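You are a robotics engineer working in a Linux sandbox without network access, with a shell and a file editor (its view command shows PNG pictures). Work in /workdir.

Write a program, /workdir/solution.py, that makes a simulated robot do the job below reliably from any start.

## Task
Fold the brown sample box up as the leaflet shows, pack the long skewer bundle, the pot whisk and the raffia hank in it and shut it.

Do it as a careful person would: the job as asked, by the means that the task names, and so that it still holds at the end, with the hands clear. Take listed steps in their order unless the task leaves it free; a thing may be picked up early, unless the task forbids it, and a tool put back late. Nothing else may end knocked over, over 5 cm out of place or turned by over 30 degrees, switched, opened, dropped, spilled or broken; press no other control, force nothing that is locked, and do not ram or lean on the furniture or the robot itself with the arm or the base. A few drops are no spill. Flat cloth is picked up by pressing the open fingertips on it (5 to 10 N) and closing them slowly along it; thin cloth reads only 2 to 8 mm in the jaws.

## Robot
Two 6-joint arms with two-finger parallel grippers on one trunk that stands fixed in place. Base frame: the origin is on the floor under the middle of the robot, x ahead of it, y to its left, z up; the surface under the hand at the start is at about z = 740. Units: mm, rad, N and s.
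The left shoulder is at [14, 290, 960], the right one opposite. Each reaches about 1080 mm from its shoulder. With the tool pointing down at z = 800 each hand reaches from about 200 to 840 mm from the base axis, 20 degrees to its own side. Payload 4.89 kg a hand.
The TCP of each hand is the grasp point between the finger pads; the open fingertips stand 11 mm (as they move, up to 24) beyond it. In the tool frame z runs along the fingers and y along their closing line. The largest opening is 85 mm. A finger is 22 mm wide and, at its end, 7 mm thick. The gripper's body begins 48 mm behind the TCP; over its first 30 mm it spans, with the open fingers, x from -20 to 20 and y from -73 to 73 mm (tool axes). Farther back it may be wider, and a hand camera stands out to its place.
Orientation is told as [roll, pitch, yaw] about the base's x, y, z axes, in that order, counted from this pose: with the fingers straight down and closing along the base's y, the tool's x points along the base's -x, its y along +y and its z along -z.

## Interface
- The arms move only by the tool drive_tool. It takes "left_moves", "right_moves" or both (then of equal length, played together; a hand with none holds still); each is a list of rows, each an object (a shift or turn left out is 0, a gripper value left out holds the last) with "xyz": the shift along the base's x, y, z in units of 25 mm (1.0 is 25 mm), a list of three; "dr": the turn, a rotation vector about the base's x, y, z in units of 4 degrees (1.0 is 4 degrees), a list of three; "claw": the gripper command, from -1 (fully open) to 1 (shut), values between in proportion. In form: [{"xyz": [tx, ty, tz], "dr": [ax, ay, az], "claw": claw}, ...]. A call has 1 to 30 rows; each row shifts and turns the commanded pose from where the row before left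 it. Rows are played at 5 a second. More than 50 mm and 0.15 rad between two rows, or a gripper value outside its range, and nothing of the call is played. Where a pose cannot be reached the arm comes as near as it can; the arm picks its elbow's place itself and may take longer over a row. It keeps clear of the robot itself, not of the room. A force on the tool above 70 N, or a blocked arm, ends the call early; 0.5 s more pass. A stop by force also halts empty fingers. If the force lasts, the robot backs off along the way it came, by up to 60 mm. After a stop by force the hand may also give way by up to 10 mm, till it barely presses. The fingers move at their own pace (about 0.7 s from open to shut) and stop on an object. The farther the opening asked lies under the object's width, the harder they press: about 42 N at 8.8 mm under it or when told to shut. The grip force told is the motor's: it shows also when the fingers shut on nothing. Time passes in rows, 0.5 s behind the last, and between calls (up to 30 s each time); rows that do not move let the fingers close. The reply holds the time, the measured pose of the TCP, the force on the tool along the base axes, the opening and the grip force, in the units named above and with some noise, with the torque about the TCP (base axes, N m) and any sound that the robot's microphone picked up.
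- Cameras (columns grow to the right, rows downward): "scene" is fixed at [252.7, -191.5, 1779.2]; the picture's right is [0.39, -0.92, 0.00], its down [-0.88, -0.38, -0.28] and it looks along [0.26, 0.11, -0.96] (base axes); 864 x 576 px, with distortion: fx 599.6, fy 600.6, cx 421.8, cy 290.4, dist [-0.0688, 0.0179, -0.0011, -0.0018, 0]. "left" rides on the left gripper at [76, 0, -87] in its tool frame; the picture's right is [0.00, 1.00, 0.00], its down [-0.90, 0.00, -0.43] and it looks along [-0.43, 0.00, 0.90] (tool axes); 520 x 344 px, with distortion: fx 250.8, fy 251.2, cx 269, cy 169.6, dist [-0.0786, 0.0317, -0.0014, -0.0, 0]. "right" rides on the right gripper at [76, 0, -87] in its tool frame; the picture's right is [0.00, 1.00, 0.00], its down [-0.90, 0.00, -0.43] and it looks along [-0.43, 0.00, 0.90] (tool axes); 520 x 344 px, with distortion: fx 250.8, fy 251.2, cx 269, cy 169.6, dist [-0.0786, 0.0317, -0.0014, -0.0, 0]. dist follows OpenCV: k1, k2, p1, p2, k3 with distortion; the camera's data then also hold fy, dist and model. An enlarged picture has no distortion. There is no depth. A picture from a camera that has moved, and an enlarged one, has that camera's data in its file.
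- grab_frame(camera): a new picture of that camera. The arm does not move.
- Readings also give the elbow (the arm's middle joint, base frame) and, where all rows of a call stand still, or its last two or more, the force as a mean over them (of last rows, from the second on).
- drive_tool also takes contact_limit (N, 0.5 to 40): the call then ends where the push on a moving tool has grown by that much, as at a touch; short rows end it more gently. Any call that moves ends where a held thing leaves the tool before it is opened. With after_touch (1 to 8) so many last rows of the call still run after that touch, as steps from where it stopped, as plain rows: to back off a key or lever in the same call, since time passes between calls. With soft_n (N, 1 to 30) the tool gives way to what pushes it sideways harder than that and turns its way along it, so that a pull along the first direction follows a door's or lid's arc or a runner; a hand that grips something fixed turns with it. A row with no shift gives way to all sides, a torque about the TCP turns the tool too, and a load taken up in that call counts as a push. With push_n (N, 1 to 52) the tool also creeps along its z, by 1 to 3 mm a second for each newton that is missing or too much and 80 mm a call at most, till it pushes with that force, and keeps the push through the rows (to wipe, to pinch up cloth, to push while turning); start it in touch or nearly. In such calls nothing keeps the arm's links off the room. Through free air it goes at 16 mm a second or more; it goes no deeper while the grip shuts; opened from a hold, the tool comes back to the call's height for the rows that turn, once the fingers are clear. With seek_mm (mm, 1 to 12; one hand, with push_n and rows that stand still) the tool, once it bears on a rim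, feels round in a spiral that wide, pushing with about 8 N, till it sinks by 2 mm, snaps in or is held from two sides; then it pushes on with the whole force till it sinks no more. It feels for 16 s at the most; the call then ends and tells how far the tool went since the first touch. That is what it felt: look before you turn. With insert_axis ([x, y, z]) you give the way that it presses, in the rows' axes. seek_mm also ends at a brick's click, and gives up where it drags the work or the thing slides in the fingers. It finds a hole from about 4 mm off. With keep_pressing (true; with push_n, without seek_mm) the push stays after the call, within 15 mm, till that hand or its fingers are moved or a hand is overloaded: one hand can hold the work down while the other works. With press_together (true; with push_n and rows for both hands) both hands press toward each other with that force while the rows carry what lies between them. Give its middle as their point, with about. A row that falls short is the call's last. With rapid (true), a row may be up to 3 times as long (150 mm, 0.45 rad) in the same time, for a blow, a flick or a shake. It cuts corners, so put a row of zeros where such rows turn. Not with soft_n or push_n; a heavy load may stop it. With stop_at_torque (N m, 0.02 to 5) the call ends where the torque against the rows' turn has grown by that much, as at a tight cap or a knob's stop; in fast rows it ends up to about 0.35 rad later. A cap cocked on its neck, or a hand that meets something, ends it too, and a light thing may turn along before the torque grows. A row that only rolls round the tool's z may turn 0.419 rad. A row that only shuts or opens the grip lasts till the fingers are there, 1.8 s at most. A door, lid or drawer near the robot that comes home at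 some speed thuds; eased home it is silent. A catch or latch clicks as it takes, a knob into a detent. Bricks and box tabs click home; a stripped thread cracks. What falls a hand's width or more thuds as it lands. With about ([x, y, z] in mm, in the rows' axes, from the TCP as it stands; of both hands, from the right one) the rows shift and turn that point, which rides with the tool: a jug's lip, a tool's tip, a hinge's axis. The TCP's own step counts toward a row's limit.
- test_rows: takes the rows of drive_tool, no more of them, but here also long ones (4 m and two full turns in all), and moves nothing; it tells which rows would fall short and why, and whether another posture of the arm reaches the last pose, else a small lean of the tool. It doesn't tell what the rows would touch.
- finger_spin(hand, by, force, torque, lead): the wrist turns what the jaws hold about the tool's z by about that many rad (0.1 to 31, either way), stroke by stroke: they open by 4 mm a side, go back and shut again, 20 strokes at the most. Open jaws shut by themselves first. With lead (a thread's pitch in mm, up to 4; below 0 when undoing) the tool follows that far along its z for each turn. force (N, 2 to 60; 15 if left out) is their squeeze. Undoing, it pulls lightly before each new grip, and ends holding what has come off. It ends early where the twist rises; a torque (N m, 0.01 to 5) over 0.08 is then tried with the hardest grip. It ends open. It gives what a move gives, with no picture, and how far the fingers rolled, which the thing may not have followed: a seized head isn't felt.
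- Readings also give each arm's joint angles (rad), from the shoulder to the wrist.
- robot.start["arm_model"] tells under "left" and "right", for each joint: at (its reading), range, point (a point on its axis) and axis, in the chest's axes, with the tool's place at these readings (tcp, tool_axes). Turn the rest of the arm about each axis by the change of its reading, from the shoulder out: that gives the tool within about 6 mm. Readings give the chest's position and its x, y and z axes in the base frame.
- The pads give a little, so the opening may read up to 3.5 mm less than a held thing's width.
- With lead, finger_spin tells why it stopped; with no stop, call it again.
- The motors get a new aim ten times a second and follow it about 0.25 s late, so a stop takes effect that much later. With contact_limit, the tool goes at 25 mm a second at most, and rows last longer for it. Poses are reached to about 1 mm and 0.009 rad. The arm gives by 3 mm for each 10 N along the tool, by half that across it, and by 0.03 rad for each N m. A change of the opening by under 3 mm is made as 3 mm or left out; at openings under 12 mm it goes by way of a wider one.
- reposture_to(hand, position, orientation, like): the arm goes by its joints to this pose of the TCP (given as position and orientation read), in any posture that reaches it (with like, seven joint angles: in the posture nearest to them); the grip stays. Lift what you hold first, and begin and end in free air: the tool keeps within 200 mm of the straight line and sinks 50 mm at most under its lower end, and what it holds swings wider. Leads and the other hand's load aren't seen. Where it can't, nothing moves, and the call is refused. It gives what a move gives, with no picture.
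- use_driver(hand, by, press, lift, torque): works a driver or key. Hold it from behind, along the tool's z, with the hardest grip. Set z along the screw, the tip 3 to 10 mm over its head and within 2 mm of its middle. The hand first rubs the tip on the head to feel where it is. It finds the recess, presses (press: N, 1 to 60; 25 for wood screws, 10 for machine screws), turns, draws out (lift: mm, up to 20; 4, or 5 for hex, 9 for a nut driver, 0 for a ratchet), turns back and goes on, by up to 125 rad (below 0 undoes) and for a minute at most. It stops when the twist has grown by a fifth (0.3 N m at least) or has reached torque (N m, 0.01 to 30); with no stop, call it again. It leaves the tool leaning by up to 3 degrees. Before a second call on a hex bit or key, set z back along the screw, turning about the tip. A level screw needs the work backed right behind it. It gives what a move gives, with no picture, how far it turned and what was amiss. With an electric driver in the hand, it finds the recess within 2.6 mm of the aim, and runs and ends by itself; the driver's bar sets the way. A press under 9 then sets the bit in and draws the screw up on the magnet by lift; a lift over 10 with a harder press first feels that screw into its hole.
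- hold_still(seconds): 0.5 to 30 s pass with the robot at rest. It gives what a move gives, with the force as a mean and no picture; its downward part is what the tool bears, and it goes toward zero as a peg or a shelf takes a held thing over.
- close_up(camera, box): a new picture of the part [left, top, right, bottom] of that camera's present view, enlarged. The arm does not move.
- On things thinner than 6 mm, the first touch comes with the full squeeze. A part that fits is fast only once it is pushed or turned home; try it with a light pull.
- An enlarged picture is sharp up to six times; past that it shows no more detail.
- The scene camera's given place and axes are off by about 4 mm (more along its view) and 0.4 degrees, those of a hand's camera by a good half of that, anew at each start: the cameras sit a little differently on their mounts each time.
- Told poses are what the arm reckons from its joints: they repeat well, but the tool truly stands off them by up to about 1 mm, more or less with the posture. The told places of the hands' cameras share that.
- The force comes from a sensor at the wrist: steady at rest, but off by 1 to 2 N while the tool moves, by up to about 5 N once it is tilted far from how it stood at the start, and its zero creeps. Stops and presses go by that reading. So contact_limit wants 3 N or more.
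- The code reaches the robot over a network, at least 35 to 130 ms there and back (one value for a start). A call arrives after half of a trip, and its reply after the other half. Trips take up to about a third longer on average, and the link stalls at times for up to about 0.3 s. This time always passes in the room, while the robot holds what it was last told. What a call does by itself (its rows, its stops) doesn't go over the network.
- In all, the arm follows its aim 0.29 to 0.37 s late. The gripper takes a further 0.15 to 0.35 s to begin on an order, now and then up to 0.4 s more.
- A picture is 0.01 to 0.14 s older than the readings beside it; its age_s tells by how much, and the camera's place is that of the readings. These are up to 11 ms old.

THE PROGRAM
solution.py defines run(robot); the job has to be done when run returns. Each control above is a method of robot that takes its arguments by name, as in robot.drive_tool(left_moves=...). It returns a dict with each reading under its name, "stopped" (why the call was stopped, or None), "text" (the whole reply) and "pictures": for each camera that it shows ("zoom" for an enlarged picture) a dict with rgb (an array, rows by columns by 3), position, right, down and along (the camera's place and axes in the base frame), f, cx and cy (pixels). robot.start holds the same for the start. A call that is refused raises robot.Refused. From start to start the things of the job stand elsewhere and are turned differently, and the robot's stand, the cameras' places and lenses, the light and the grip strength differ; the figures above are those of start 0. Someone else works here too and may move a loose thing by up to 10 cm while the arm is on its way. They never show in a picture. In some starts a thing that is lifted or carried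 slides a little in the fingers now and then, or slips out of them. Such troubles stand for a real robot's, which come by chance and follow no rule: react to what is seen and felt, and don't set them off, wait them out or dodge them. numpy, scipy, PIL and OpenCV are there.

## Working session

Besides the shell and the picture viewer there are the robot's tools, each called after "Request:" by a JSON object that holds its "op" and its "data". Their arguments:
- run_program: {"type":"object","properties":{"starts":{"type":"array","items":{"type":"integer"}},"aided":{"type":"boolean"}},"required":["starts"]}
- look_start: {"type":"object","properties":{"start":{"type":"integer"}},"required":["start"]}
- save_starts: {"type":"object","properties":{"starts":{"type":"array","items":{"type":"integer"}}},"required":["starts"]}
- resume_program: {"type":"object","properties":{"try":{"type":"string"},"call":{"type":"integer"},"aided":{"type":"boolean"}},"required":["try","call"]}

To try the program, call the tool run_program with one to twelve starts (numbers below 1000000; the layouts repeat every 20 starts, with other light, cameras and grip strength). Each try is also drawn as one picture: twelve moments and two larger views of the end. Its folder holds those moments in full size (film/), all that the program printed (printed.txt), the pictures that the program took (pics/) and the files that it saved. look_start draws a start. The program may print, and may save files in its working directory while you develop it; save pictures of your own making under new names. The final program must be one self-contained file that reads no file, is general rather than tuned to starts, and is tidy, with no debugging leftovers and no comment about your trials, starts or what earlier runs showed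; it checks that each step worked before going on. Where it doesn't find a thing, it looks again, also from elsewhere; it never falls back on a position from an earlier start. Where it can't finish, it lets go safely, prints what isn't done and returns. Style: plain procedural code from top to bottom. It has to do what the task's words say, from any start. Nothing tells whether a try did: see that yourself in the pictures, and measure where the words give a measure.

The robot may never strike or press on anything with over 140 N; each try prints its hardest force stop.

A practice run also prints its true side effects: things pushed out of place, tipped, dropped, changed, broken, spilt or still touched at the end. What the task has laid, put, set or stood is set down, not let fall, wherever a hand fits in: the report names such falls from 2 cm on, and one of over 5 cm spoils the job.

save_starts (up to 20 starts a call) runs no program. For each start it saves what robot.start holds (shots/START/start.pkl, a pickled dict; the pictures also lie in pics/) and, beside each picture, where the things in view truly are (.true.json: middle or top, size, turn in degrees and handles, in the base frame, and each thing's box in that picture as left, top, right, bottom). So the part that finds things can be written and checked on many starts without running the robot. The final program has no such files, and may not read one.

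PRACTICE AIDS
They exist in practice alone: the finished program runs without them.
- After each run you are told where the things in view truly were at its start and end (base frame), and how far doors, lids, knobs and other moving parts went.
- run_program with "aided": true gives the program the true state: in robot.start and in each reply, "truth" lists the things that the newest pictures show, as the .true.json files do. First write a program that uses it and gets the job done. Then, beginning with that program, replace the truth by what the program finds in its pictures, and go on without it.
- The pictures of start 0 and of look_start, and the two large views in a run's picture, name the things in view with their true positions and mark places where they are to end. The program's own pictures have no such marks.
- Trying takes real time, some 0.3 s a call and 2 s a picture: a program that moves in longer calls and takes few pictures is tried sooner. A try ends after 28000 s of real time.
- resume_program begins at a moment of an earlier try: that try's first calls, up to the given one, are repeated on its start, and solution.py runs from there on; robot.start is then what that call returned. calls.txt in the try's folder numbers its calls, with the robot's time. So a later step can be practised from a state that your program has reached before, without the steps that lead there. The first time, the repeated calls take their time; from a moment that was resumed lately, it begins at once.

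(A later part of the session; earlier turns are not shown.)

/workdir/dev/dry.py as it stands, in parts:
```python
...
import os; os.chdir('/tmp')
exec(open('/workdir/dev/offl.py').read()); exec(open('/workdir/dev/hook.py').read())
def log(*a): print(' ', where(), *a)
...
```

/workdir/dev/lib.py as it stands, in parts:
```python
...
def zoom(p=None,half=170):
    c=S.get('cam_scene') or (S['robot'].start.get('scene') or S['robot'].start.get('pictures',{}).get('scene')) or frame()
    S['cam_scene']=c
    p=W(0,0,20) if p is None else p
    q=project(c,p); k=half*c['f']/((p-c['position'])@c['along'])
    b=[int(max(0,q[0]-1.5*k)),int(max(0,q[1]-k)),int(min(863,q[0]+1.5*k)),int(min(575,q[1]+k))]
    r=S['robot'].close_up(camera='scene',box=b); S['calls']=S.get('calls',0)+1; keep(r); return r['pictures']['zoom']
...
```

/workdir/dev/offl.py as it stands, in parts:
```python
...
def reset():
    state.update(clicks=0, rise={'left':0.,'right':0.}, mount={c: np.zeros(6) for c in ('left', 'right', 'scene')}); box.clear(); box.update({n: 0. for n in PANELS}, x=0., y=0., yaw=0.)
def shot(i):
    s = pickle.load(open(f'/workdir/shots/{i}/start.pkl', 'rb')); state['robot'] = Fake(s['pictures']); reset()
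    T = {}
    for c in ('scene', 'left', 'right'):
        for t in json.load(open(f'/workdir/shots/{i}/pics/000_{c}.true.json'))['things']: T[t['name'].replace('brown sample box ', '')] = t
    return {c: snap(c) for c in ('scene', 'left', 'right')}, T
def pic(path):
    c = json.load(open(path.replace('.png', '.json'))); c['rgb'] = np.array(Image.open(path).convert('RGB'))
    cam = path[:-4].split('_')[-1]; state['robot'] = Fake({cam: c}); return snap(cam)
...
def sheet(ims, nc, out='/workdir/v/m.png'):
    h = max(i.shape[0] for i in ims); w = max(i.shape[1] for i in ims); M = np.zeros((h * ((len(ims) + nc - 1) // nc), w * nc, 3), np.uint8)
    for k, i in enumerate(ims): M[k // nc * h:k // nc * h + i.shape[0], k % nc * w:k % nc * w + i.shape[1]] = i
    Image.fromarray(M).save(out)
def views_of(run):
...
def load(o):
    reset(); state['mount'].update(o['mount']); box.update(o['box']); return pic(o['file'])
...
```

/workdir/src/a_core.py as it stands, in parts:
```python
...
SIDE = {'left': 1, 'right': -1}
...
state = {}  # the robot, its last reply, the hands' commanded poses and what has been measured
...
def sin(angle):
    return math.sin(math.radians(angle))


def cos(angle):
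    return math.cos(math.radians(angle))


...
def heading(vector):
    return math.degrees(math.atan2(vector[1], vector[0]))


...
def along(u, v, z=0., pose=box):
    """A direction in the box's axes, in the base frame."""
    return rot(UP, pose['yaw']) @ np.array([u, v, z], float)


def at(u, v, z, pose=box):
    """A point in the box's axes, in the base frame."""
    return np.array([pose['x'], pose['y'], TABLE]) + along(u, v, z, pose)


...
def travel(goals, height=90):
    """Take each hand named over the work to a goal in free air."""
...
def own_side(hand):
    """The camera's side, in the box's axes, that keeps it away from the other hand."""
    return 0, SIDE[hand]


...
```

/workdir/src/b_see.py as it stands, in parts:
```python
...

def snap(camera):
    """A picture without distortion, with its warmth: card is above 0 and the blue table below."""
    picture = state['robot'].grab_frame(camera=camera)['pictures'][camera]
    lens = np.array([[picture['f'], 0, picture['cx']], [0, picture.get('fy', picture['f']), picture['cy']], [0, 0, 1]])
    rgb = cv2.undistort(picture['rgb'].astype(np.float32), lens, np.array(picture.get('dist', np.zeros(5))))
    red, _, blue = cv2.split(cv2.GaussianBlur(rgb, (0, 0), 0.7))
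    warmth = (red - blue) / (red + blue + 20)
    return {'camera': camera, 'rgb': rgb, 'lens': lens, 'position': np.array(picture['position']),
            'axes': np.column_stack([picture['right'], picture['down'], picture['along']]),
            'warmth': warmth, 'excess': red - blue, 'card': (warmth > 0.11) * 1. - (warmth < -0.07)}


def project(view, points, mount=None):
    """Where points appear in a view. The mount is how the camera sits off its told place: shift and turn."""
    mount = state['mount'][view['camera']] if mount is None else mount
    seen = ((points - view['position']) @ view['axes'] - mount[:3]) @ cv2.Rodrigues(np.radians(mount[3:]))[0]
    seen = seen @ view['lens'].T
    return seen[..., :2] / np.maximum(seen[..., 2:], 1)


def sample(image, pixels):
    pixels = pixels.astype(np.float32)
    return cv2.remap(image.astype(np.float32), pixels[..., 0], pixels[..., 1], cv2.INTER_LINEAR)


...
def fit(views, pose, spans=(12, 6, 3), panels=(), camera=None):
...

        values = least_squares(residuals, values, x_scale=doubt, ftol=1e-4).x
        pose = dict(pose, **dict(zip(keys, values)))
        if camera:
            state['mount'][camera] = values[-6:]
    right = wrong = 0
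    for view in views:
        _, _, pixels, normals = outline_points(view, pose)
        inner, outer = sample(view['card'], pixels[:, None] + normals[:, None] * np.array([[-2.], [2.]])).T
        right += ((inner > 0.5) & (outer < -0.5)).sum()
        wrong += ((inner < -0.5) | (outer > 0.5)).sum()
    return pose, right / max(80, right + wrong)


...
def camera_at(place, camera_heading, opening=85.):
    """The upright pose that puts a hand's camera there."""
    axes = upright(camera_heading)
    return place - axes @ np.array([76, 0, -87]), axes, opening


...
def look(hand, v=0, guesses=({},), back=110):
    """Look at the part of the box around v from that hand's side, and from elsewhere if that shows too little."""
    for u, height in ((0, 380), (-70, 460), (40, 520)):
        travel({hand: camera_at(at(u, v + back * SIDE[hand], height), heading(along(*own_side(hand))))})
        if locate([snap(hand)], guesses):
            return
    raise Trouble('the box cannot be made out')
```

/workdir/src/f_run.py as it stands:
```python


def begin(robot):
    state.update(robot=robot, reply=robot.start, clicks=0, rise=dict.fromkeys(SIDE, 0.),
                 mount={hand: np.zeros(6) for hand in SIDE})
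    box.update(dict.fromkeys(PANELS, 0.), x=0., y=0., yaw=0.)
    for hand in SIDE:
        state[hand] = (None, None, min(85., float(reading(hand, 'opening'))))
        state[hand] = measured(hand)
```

View /workdir/v/m.png

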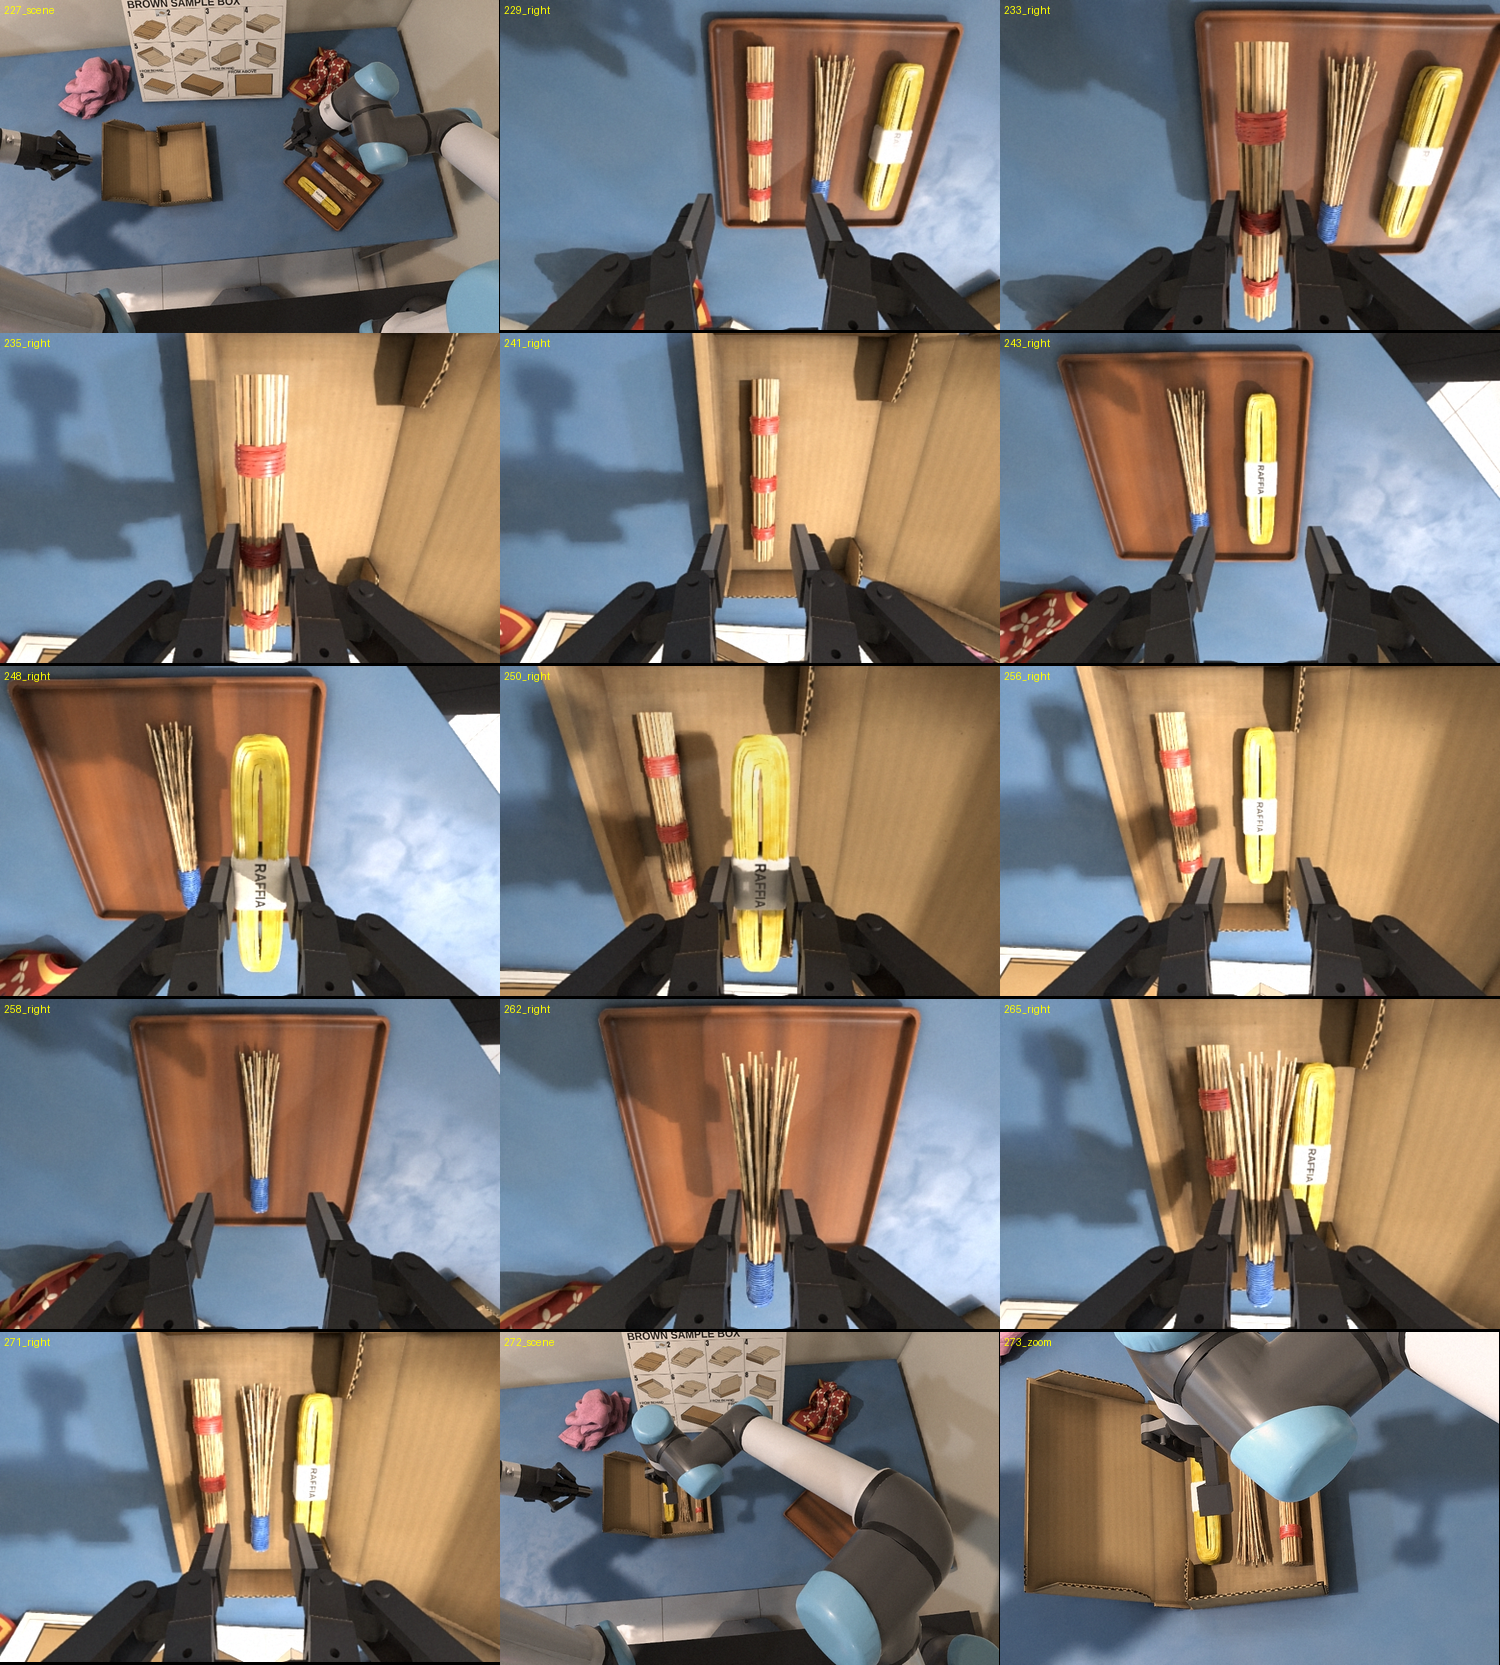

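```bash
cd /workdir && python3 - <<'EOF'
import re
def sub(path, old, new, count=1):
    s = open(path).read(); assert s.count(old) >= 1, (path, old[:60]); open(path, 'w').write(s.replace(old, new) if count == 0 else s.replace(old, new, count))
B = 'src/b_see.py'
sub(B, '''def snap(camera):
    """A picture without distortion, with its warmth: card is above 0 and the blue table below."""
''', '''TABLE_COLOUR = np.array([86, 110, 138], np.float32)


def snap(camera):
    """A picture without distortion or colour cast, with its warmth: card is above 0 and the blue table below."""
''')
sub(B, '''    red, _, blue = cv2.split(cv2.GaussianBlur(rgb, (0, 0), 0.7))
''', '''    table = rgb[..., 2] > 1.1 * rgb[..., 0] + 3
    if table.mean() > 0.1:
        state['gain'][camera] = TABLE_COLOUR / np.median(rgb[table], axis=0)
    rgb *= state['gain'][camera]
    red, _, blue = cv2.split(cv2.GaussianBlur(rgb, (0, 0), 0.7))
''')
sub(B, '''        inner, outer = sample(view['card'], pixels[:, None] + normals[:, None] * np.array([[-2.], [2.]])).T
        right += ((inner > 0.5) & (outer < -0.5)).sum()
        wrong += ((inner < -0.5) | (outer > 0.5)).sum()
''', '''        inner, outer = sample(view['warmth'], pixels[:, None] + normals[:, None] * np.array([[-2.5], [2.5]])).T
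        right += ((inner > 0.08) & (outer < -0.04)).sum()
        wrong += ((inner < -0.07) | (outer > 0.11)).sum()
''')
sub(B, '''    """Look at the part of the box around v from that hand's side, and from elsewhere if that shows too little."""
    for u, height in ((0, 380), (-70, 460), (40, 520)):
        travel({hand: camera_at(at(u, v + back * SIDE[hand], height), heading(along(*own_side(hand))))})
''', '''    """Look at the part of the box around v from that far toward the hand's own side, and from elsewhere if need be."""
    for u, height in ((0, 380), (-50, 460), (40, 520)):
        travel({hand: camera_at(at(u, v + back * SIDE[hand], height), heading(along(0, back * SIDE[hand])))})
''')
sub('src/f_run.py', "mount={hand: np.zeros(6) for hand in SIDE})", "mount=dict.fromkeys(SIDE, np.zeros(6)), gain=dict.fromkeys(SIDE, 1.))")
sub('dev/offl.py', "state.update(clicks=0,", "state.setdefault('gain', {'left': 1., 'right': 1., 'scene': 1.}); state.update(clicks=0,")
EOF
cat runs/043_start20/printed.txt | cut -c1-220 | grep -v "^down\|^grip\|^low\|^open" | head -30; cat shots/0/pics/000_right.true.json | python3 -c "
import json,sys
for t in json.load(sys.stdin)['things']: print(t)" | grep -v "sample box" | cut -c1-400
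```

```text
{'brown sample box': ([543.0, 145.0, 741.0], 2.0), 'long skewer bundle': ([497.0, -311.0, 755.0], 41.0), 'pot whisk': ([459.0, -264.0, 753.0], 41.0), 'raffia hank': ([419.0, -220.0, 753.0], 41.0), 'goods tray': ([458.0, 
long skewer bundle {'name': 'long skewer bundle', 'centre': [497.0, -311.0, 755.0], 'size': [160.0, 23.0, 23.0], 'yaw': 41.0, 'tilt': 0, 'foot_top_z': [744.0, 767.0], 't': 462.8}
[4] down: R(-60.0,-453.9,7.9) F(-1.3,-0.4,0.9) w50 |543,145,2 LS=90 RS=90 LBE=91 RBE=91 BW=40 LID=1 LW=90 RW=91 FL=69
[5] grip: R(-60.2,-453.7,7.4) F(-1.0,0.5,1.8) w23 |543,145,2 LS=90 RS=90 LBE=91 RBE=91 BW=40 LID=1 LW=90 RW=91 FL=69
43.4
[6] lifted: R(-60.7,-453.6,67.3) F(-0.7,-0.5,-0.9) w23 |543,145,2 LS=90 RS=90 LBE=91 RBE=91 BW=40 LID=1 LW=90 RW=91 FL=69
{'name': 'long skewer bundle', 'centre': [497.0, -311.0, 815.0], 'size': [160.0, 23.0, 23.0], 'yaw': 41.0, 'tilt': 0, 'foot_top_z': [804.0, 827.0], 't': 468.6}
{'name': 'long skewer bundle', 'centre': [543.0, 111.0, 815.0], 'size': [160.0, 23.0, 23.0], 'yaw': 2.0, 'tilt': 1, 'foot_top_z': [803.0, 827.0], 't': 472.4}
[10] low: R(-0.3,-34.0,11.5) F(-0.9,0.2,-0.1) w23 |543,145,2 LS=90 RS=90 LBE=91 RBE=91 FW=89 WT=93 IW=86 BW=40 LID=1 LW=90 FL=69
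[11] touch: R(-0.3,-34.1,6.3) F(-1.0,-0.3,0.9) w23 |543,145,2 LS=90 RS=90 LBE=91 RBE=91 FW=89 WT=93 IW=86 BW=40 LID=1 LW=90 FL=69
[13] open: R(-0.4,-34.1,7.1) F(-1.1,-0.6,0.7) w33 |543,141,1 LS=90 RS=90 LBE=91 RBE=90 FW=89 WT=93 IW=86 BW=40 LW=90 FL=69
{'name': 'long skewer bundle', 'centre': [544.0, 115.0, 755.0], 'size': [160.0, 23.0, 23.0], 'yaw': 1.0, 'tilt': 33, 'foot_top_z': [739.0, 771.0], 't': 480.3}
raffia hank {'name': 'raffia hank', 'centre': [419.0, -220.0, 753.0], 'size': [140.0, 28.0, 18.0], 'yaw': 41.0, 'tilt': 0, 'foot_top_z': [744.0, 762.0], 't': 483.5}
[18] down: R(-134.5,-361.1,7.1) F(-0.9,-0.7,0.4) w50 |543,141,1 LS=90 RS=90 LBE=91 RBE=90 BW=40 LW=90 RW=91 FL=69
[19] grip: R(-134.5,-361.4,7.1) F(-1.2,-0.4,0.4) w28 |543,141,1 LS=90 RS=90 LBE=91 RBE=90 BW=40 LW=90 RW=91 FL=69
42.5
[20] lifted: R(-134.5,-361.5,67.1) F(-1.6,-0.4,-0.8) w28 |543,141,1 LS=90 RS=90 LBE=91 RBE=90 BW=40 LW=90 RW=91 FL=69
{'name': 'raffia hank', 'centre': [419.0, -221.0, 814.0], 'size': [140.0, 28.0, 18.0], 'yaw': 41.0, 'tilt': 0, 'foot_top_z': [805.0, 823.0], 't': 489.3}
{'name': 'raffia hank', 'centre': [542.0, 180.0, 813.0], 'size': [140.0, 28.0, 18.0], 'yaw': 1.0, 'tilt': 0, 'foot_top_z': [804.0, 822.0], 't': 493.0}
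[24] low: R(0.3,39.0,11.3) F(-0.8,0.0,0.4) w28 |543,141,1 LS=90 RS=90 LFE=90 LBE=91 RBE=90 FW=89 WT=93 IW=86 BW=40 FL=69
[25] touch: R(0.6,39.2,5.8) F(-1.2,-0.2,1.4) w28 |543,141,1 LS=90 RS=90 LFE=90 LBE=91 RBE=90 FW=89 WT=93 IW=86 BW=40 FL=69
[27] open: R(0.6,39.2,7.2) F(-1.3,-0.3,1.2) w38 |543,141,1 LS=90 RS=90 LFE=90 LBE=91 RBE=90 FW=89 WT=93 IW=86 BW=40 FL=69
{'name': 'raffia hank', 'centre': [543.0, 180.0, 752.0], 'size': [140.0, 28.0, 18.0], 'yaw': 1.0, 'tilt': 0, 'foot_top_z': [743.0, 761.0], 't': 501.2}
pot whisk {'name': 'pot whisk', 'centre': [459.0, -264.0, 753.0], 'size': [147.0, 32.0, 18.0], 'yaw': 41.0, 'tilt': 0, 'foot_top_z': [743.0, 762.0], 't': 504.9}
[32] down: R(-92.0,-402.9,7.3) F(-1.1,-0.1,0.9) w51 |543,141,1 LS=90 RS=90 LBE=91 RBE=90 BW=40 LW=90 RW=91 FL=69
[33] grip: R(-92.6,-402.8,7.1) F(-1.0,-0.2,0.4) w22 |543,141,1 LS=90 RS=90 LBE=91 RBE=90 BW=40 LW=90 RW=91 FL=69
42.8
[34] lifted: R(-92.7,-402.9,67.2) F(-1.2,-0.4,-0.6) w22 |543,141,1 LS=90 RS=90 LBE=91 RBE=90 BW=40 LW=90 RW=91 FL=69
{'name': 'pot whisk', 'centre': [459.0, -264.0, 813.0], 'size': [147.0, 32.0, 18.0], 'yaw': 41.0, 'tilt': 0, 'foot_top_z': [804.0, 823.0], 't': 510.7}
{'name': 'pot whisk', 'centre': [543.0, 143.0, 813.0], 'size': [147.0, 32.0, 18.0], 'yaw': 1.0, 'tilt': 0, 'foot_top_z': [804.0, 823.0], 't': 514.4}
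{'name': 'long skewer bundle', 'centre': [497.0, -311.0, 755.0], 'size': [160.0, 23.0, 23.0], 'yaw': 41.0, 'tilt': 0, 'foot_top_z': [744.0, 767.0], 'box': [320, -14, 380, 58]}
{'name': 'pot whisk', 'centre': [459.0, -265.0, 753.0], 'size': [147.0, 32.0, 18.0], 'yaw': 41.0, 'tilt': 0, 'foot_top_z': [743.0, 762.0], 'box': [385, -13, 417, 21]}
{'name': 'raffia hank', 'centre': [419.0, -220.0, 753.0], 'size': [140.0, 28.0, 18.0], 'yaw': 41.0, 'tilt': 0, 'foot_top_z': [744.0, 762.0]}
{'name': 'napkin', 'centre': [795.0, -300.0, 767.0], 'corners': [[670.0, -291.0, 761.0], [799.0, -373.0, 790.0], [899.0, -293.0, 759.0], [762.0, -174.0, 749.0]], 'top_z': 816.0, 'own_corners': [[794.0, -337.0, 740.0], [844.0, -298.0, 741.0], [762.0, -174.0, 749.0], [694.0, -282.0, 740.0]], 'lies_open': 0.22, 'box': [284, 135, 400, 252]}
{'name': 'goods tray', 'centre': [458.0, -266.0, 746.0], 'size': [200.0, 200.0, 12.0], 'yaw': 41.0, 'tilt': 0, 'foot_top_z': [740.0, 752.0], 'box': [285, -15, 476, 84]}
```

```bash
cd /workdir && cat > /tmp/t.py <<'EOF'
exec(open('/workdir/dev/offl.py').read())
ims = []; reset()
P = 'runs/043_start20/pics/'
items = [(pic(P + '229_right.png'), (459, -264), 41), (pic(P + '271_right.png'), (543, 143), 1)]
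for i in (1, 2, 4, 7, 10, 13, 14, 16, 17, 18):
    V, T = shot(i); t = T['pot whisk']; items.append((V['scene'], t['centre'][:2], t['yaw']))
for r in ('046_start32', '046_start29', '046_start36'):
    o = views_of(r)[1]; t = o['TR']['pot whisk']; items.append((load(o), t['centre'][:2], t['yaw']))
for v, c, yaw in items:
    a, b = np.meshgrid(np.arange(-110, 110.), np.arange(-110, 110.), indexing='ij'); d = np.array([cos(yaw), sin(yaw)])
    pts = np.dstack([c[0] + a * d[0] - b * d[1], c[1] + a * d[1] + b * d[0], np.full(a.shape, 760.)])
    rgb = sample(v['rgb'], project(v, pts, np.zeros(6))); r, g, bl = cv2.split(rgb); s = r + g + bl + 20
    f1 = (r - g) / s; f2 = (g - bl) / s
    ims.append(np.vstack([np.clip(rgb, 0, 255), np.dstack([np.clip(128 + f1 * 300, 0, 255)] * 3), np.dstack([np.clip(128 + f2 * 300, 0, 255)] * 3)]).astype(np.uint8))
    if len(ims) in (1, 2):
        for n, (i, j) in {'a': (110, 50), 'b': (135, 50), 'c': (110, 110), 'd': (170, 110), 'e': (50, 110), 'f': (110, 170), 'g': (60, 170), 'h': (110, 80), 'i': (110, 140), 'j': (15, 110)}.items():
            print(n, rgb[i-3:i+4, j-3:j+4].mean((0, 1)).round(), f1[i-3:i+4, j-3:j+4].mean().round(2), f2[i-3:i+4, j-3:j+4].mean().round(2))
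sheet(ims, 8)
EOF
python3 /tmp/t.py
```

```text
a [183.  73.  62.] 0.33 0.03
b [188. 163. 127.] 0.05 0.07
c [175. 153. 125.] 0.05 0.06
d [77. 71. 69.] 0.03 0.0
e [131. 107.  80.] 0.08 0.09
f [205. 207. 216.] -0.0 -0.01
g [172. 162.  93.] 0.03 0.16
h [125.  91.  78.] 0.11 0.04
i [93. 65. 53.] 0.12 0.05
j [117.  78.  60.] 0.14 0.07
a [69. 50. 33.] 0.11 0.1
b [76. 55. 36.] 0.11 0.1
c [178. 159. 125.] 0.04 0.07
d [ 88. 123. 185.] -0.08 -0.15
e [162. 136. 108.] 0.06 0.07
f [149. 130. 112.] 0.05 0.06
g [131. 102.  72.] 0.09 0.09
h [148.  65.  50.] 0.31 0.05
i [128. 117. 106.] 0.05 0.05
j [159. 127.  93.] 0.08 0.09
```

View /workdir/v/m.png

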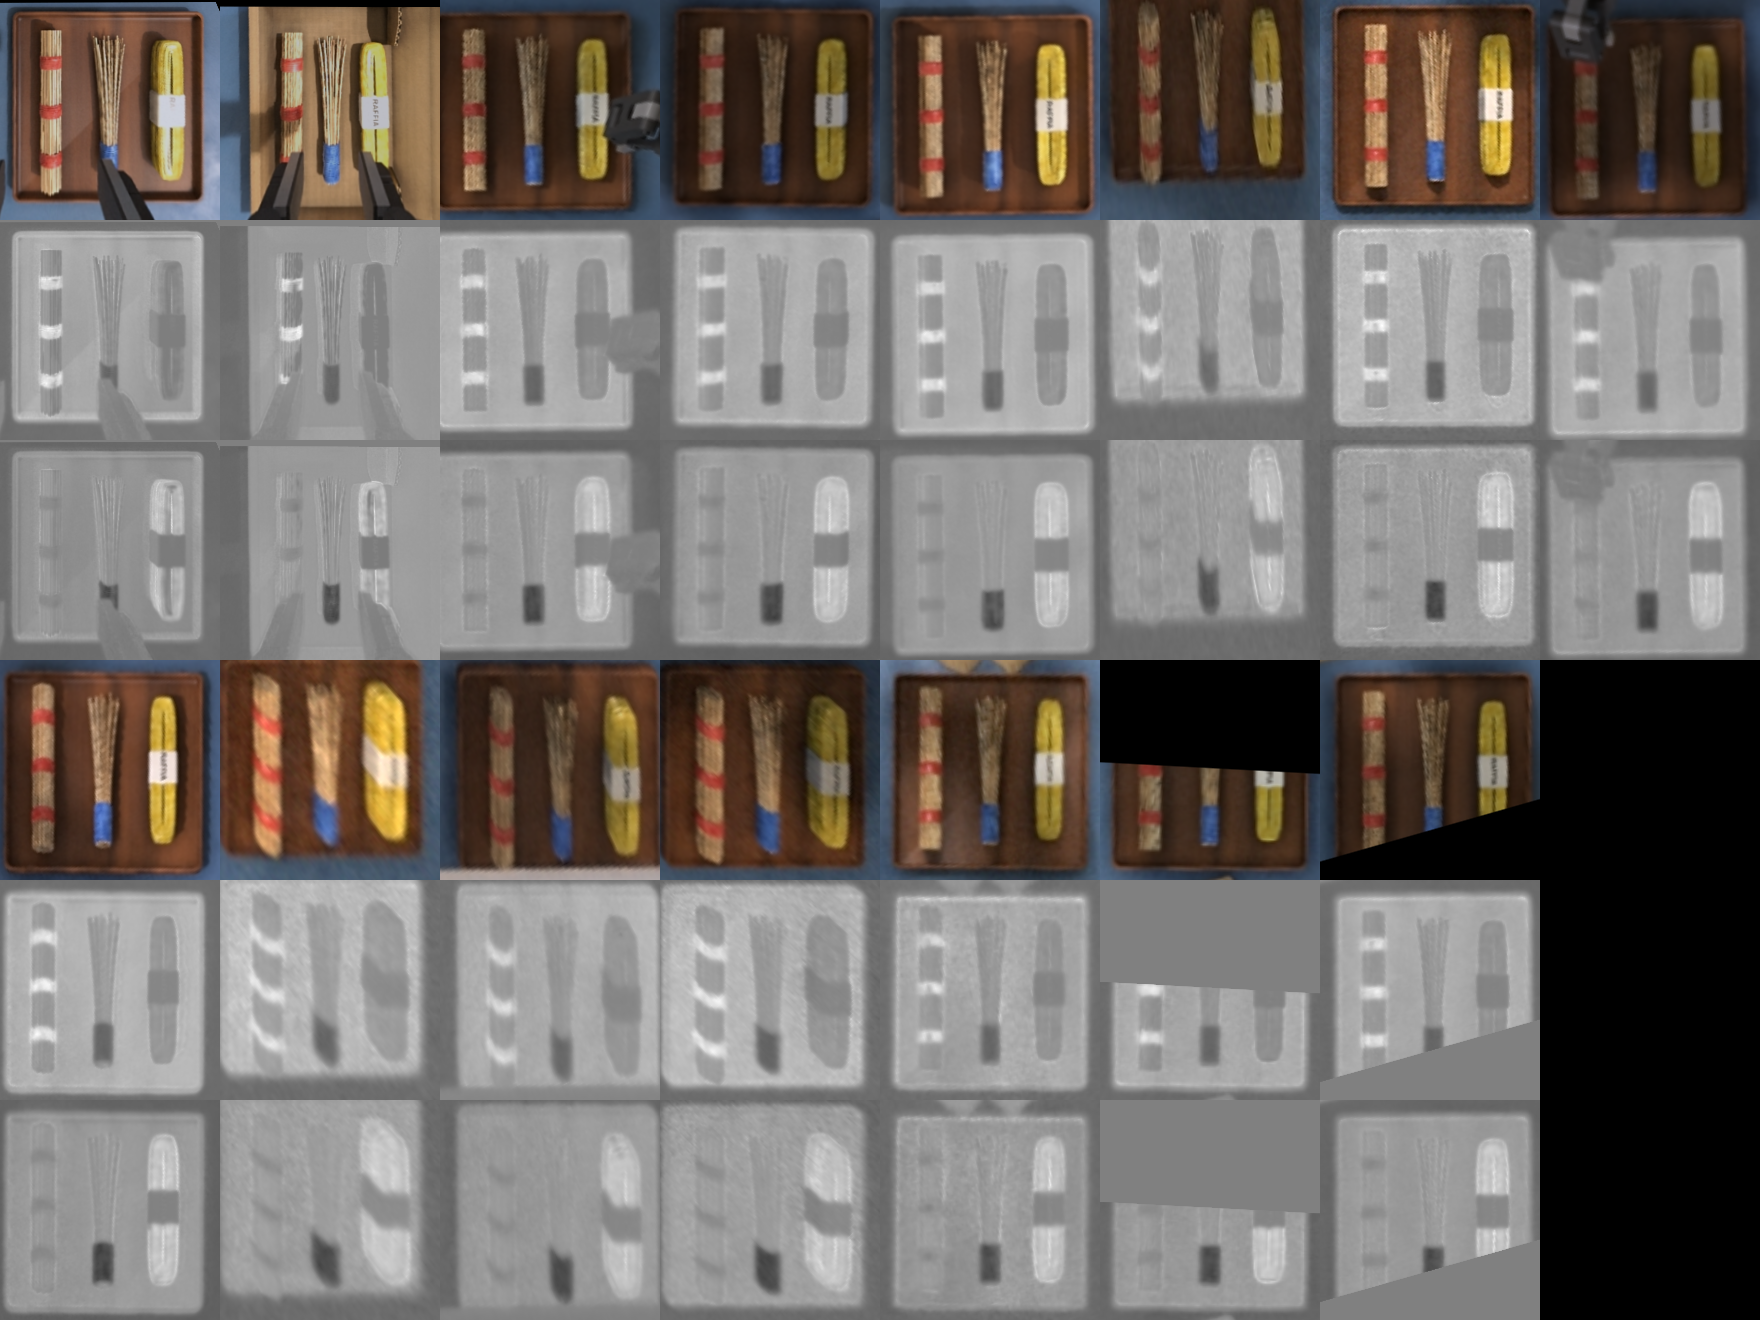

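```bash
cd /workdir && ls runs | tail -12; for r in runs/04[1-5]_start20; do echo "## $r"; grep -l shoehorn $r/solution.py; done; tail -22 runs/041_start20/solution.py; grep -v "^truly" runs/041_start20/printed.txt | cut -c1-200 | tail -30
```

```text
040_start20
041_start20
042_start0
043_start20
044_start29
045_start20
045_start25
046_start20
046_start29
046_start32
046_start36
047_start36
## runs/041_start20
runs/041_start20/solution.py
## runs/043_start20
## runs/045_start20
exec(open('/workdir/dev/lib.py').read()); exec(open('/workdir/dev/steps.py').read())
def run(robot):
    init(robot); frame(); box(); h='left'
    shoehorn('right')
    T_=lambda b,r,lean,push=0: touch(*lid_point(b,0,r),b,lean,push)
    mv(h,[T_(33,150,45),T_(33,113,45),T_(45,110,45),T_(60,95,45),T_(76,78,40),T_(90,62,35,1)],step=10); say('upright')
    shut_lid(h)
    unpress('right'); mv('right',aside('right')); say('horn off')
    mv(h,touch(*lid_point(90,92,62),182,18,4),step=6); say('pressed'); wait(3)
    shift(h,(0,0,60),step=10); say('free'); mv(h,aside(h)); say('aside'); wait(20); say('later'); zoom(W(0,0,40),130)
[4] horn: R(0.2,-68.8,39.7) F(-5.0,-1.0,18.1) w0 |543,145,2 LS=90 RS=90 RBE=91 FW=89 WT=93 IW=86 BW=40 LID=1 LW=90 RW=91 FL=69
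[5] upright: L(-0.1,78.9,96.6) F(0.1,2.2,-1.1) w0 R(0.2,-68.4,39.8) F(-5.7,-2.0,20.7) w0 |543,145,2 RS=90 LBE=91 RBE=91 FW=90 WT=93 IW=86 BW=87 LID=6 LW=90 RW=91 FL=69
[6] lid15: L(-0.1,63.6,95.9) F(-0.2,3.4,-0.4) w0 R(0.3,-68.5,39.7) F(-5.1,-1.9,20.2) w0 |543,145,2 RS=90 LBE=91 RBE=91 FW=90 WT=93 IW=86 BW=91 LID=13 LW=90 RW=91 FL=69
[7] lid30: L(-0.0,48.9,90.2) F(0.2,4.0,0.1) w0 R(0.4,-68.4,39.8) F(-5.3,-2.2,21.1) w0 |543,145,2 RS=90 LBE=93 RBE=93 FW=90 WT=93 IW=86 BW=91 LID=28 LW=90 RW=91 FL=69
[8] lid45: L(-0.1,35.7,81.7) F(1.2,3.4,-0.4) w0 R(0.5,-68.5,39.8) F(-4.7,-2.0,20.7) w0 |543,145,2 RS=90 LBE=94 RBE=94 FW=90 WT=93 IW=86 BW=91 LID=43 LW=90 RW=91 FL=69
[9] lid55: L(-0.3,28.8,73.5) F(2.2,2.1,0.7) w0 R(0.5,-68.5,39.8) F(-4.8,-2.2,20.5) w0 |543,145,2 LS=90 LBE=94 RBE=94 FW=90 WT=93 IW=86 BW=91 LID=52 LW=90 RW=91 FL=69
[10] lid65: L(-0.3,25.2,67.6) F(-3.6,8.8,9.0) w0 e(-0,2,4) R(0.5,-68.9,39.6) F(-4.3,-4.8,19.5) w0 |543,145,2 LS=90 LBE=94 RBE=94 FW=89 WT=93 IW=86 BW=91 LID=59 LW=90 RW=91 FL=69
[11] lid72: L(0.1,14.4,65.4) F(1.1,7.2,4.6) w0 e(-0,4,6) R(1.5,-71.2,39.9) F(-3.0,-7.9,19.8) w0 |544,141,2 LS=90 LBE=114 RBE=114 FW=91 WT=93 IW=86 BW=92 LID=63 LW=90 RW=91 FL=88
[12] lid78: L(-0.1,3.0,58.5) F(-0.3,7.4,5.5) w0 R(1.5,-71.1,39.9) F(-3.0,-8.1,20.8) w0 |544,141,2 LS=90 LBE=112 RBE=112 FW=91 WT=93 IW=86 BW=92 LID=72 LW=90 RW=91 FL=105
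[13] lid84: L(0.2,0.1,53.6) F(-1.7,6.9,6.3) w0 e(-0,2,4) R(1.5,-71.1,39.9) F(-3.0,-7.9,20.6) w0 |544,141,2 LS=90 LBE=111 RBE=111 FW=91 WT=93 IW=86 BW=92 LID=77 LW=90 RW=91 FL=109
[14] lid88: L(0.0,-0.4,51.1) F(-0.8,8.3,11.0) w0 e(-0,2,6) R(1.5,-71.2,39.8) F(-2.8,-7.9,20.8) w0 |544,141,2 LS=90 LBE=110 RBE=110 FW=91 WT=93 IW=86 BW=92 LID=80 LW=90 RW=91 FL=112
[15] lid92: L(-0.1,0.2,49.9) F(-2.9,8.4,18.2) w0 e(-0,3,9) R(1.5,-71.6,39.7) F(-2.6,-9.3,20.6) w0 |545,141,2 LS=90 LBE=95 RBE=95 FW=90 WT=93 IW=86 BW=91 LID=82 LW=90 RW=91 FL=111
[17] horn off: L(-0.4,-2.3,42.4) F(-0.0,1.7,-0.8) w0 R(-39.6,-270.4,150.1) F(-2.2,0.7,0.3) w0 |544,139,2 LS=90 LBE=91 RBE=91 FW=89 WT=93 IW=86 BW=90 LID=91 LW=90 RW=91 FL=89
[18] pressed: L(-0.3,-2.3,40.3) F(-0.4,1.1,1.4) w0 R(-39.5,-270.0,149.9) F(-1.7,0.6,-0.2) w0 |544,139,2 LS=90 LBE=91 RBE=91 FW=89 WT=93 IW=86 BW=90 LID=93 LW=90 RW=91 FL=87
[20] free: L(-0.6,-2.2,99.0) F(0.3,0.4,-1.6) w0 R(-39.4,-270.1,149.8) F(-2.3,0.6,0.0) w0 |544,139,2 LS=90 LBE=89 RBE=89 FW=89 WT=93 IW=86 BW=87 LID=93 LW=90 RW=91 FL=86
[21] aside: L(-22.3,273.6,151.1) F(0.5,0.5,-1.3) w0 R(-39.4,-270.0,149.9) F(-1.9,0.2,0.3) w0 |544,139,2 LS=90 LBE=89 RBE=89 FW=89 WT=93 IW=86 BW=87 LID=93 LW=90 FL=86
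[22] later: L(-22.1,273.2,150.9) F(0.5,0.5,-1.2) w0 R(-39.4,-270.1,149.9) F(-2.2,0.5,0.2) w0 |544,139,2 LS=90 LBE=89 RBE=89 FW=89 WT=93 IW=86 BW=87 LID=93 LW=90 FL=86
```

```bash
cd /workdir && sed -n '/def touch/,/def shoehorn/p' dev/steps.py; cat runs/045_start20/printed.txt | cut -c1-200 | head; python3 - <<'EOF'
from PIL import Image
import glob
f = sorted(glob.glob('/workdir/runs/041_start20/pics/*zoom.png'))[-1]; print(f)
a = Image.open(f).convert('RGB'); a.thumbnail((700,700)); a.save('/workdir/v/m.png')
EOF
```

```text
def touch(v,z,total,lean,push=0,u=0):
    "shut tip on the outer face of a panel that has turned by total degrees, at the mid-plane point v,z"
    R=orient((0,1),(0,lean)); n=V(0,math.sin(D(total)),-math.cos(D(total)))
    side=np.sign(n@R[:,0]) if total>90 else 1
    return tip(W(u,v,z)+n*(1.5-push),R,0,(-10.5*np.clip(n@R[:,0]*8,-1,1) if total>90 else -10.5,0,0))
def lid_point(bw,lid,r):
    return (69+38.2*math.cos(D(bw))+r*math.cos(D(bw+lid)),1.5+38.2*math.sin(D(bw))+r*math.sin(D(bw+lid)))
def lift_by_flap(h,fl=70):
    def P(b,along=10,w=0):
        v,z=lid_point(b,0,128); a=b+fl
        return tip(W(0,v+along*math.cos(D(a)),z+along*math.sin(D(a))),orient((-1,0),(0,90-a)),w)
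    g=P(0,45,30); mv(h,route(h,g)+[g]); mv(h,[P(0,12,30),P(0,12,0)],step=8); wait(.6); say('pinched',[h])
    mv(h,[P(b,12) for b in (10,20,30,40,50,55,55,55,40,28)],step=15); say('lowered',[h])
    mv(h,[P(28,12,30),P(28,14,30),P(28,50,30)],step=8); say('let go',[h])
def raise_back(h,b0):
    T_=lambda b,r,lean,push=0: touch(*lid_point(b,0,r),b,lean,push)
    g=T_(b0-8,165,45); mv(h,[(S[h][0]+V(0,90,20),S[h][1],0)]); mv(h,route(h,g)+[g])
    mv(h,[T_(b0-8,113,45),T_(b0+5,113,45),T_(max(45,b0+12),110,45),T_(max(60,b0+18),95,45),T_(76,78,40),T_(90,62,35,1)],step=10); say('upright',[h])
def shut_lid(h):
    for a,lean in ((15,30),(30,26),(45,22),(55,20),(65,18),(72,18),(78,18),(84,18),(88,18),(92,18)):
        mv(h,touch(*lid_point(90,a,62),90+a,lean,1),step=6); say(f'lid{a}')
def shoehorn(h,f=20,v=-59,lean=14):
/workdir/runs/041_start20/pics/251_zoom.png
```

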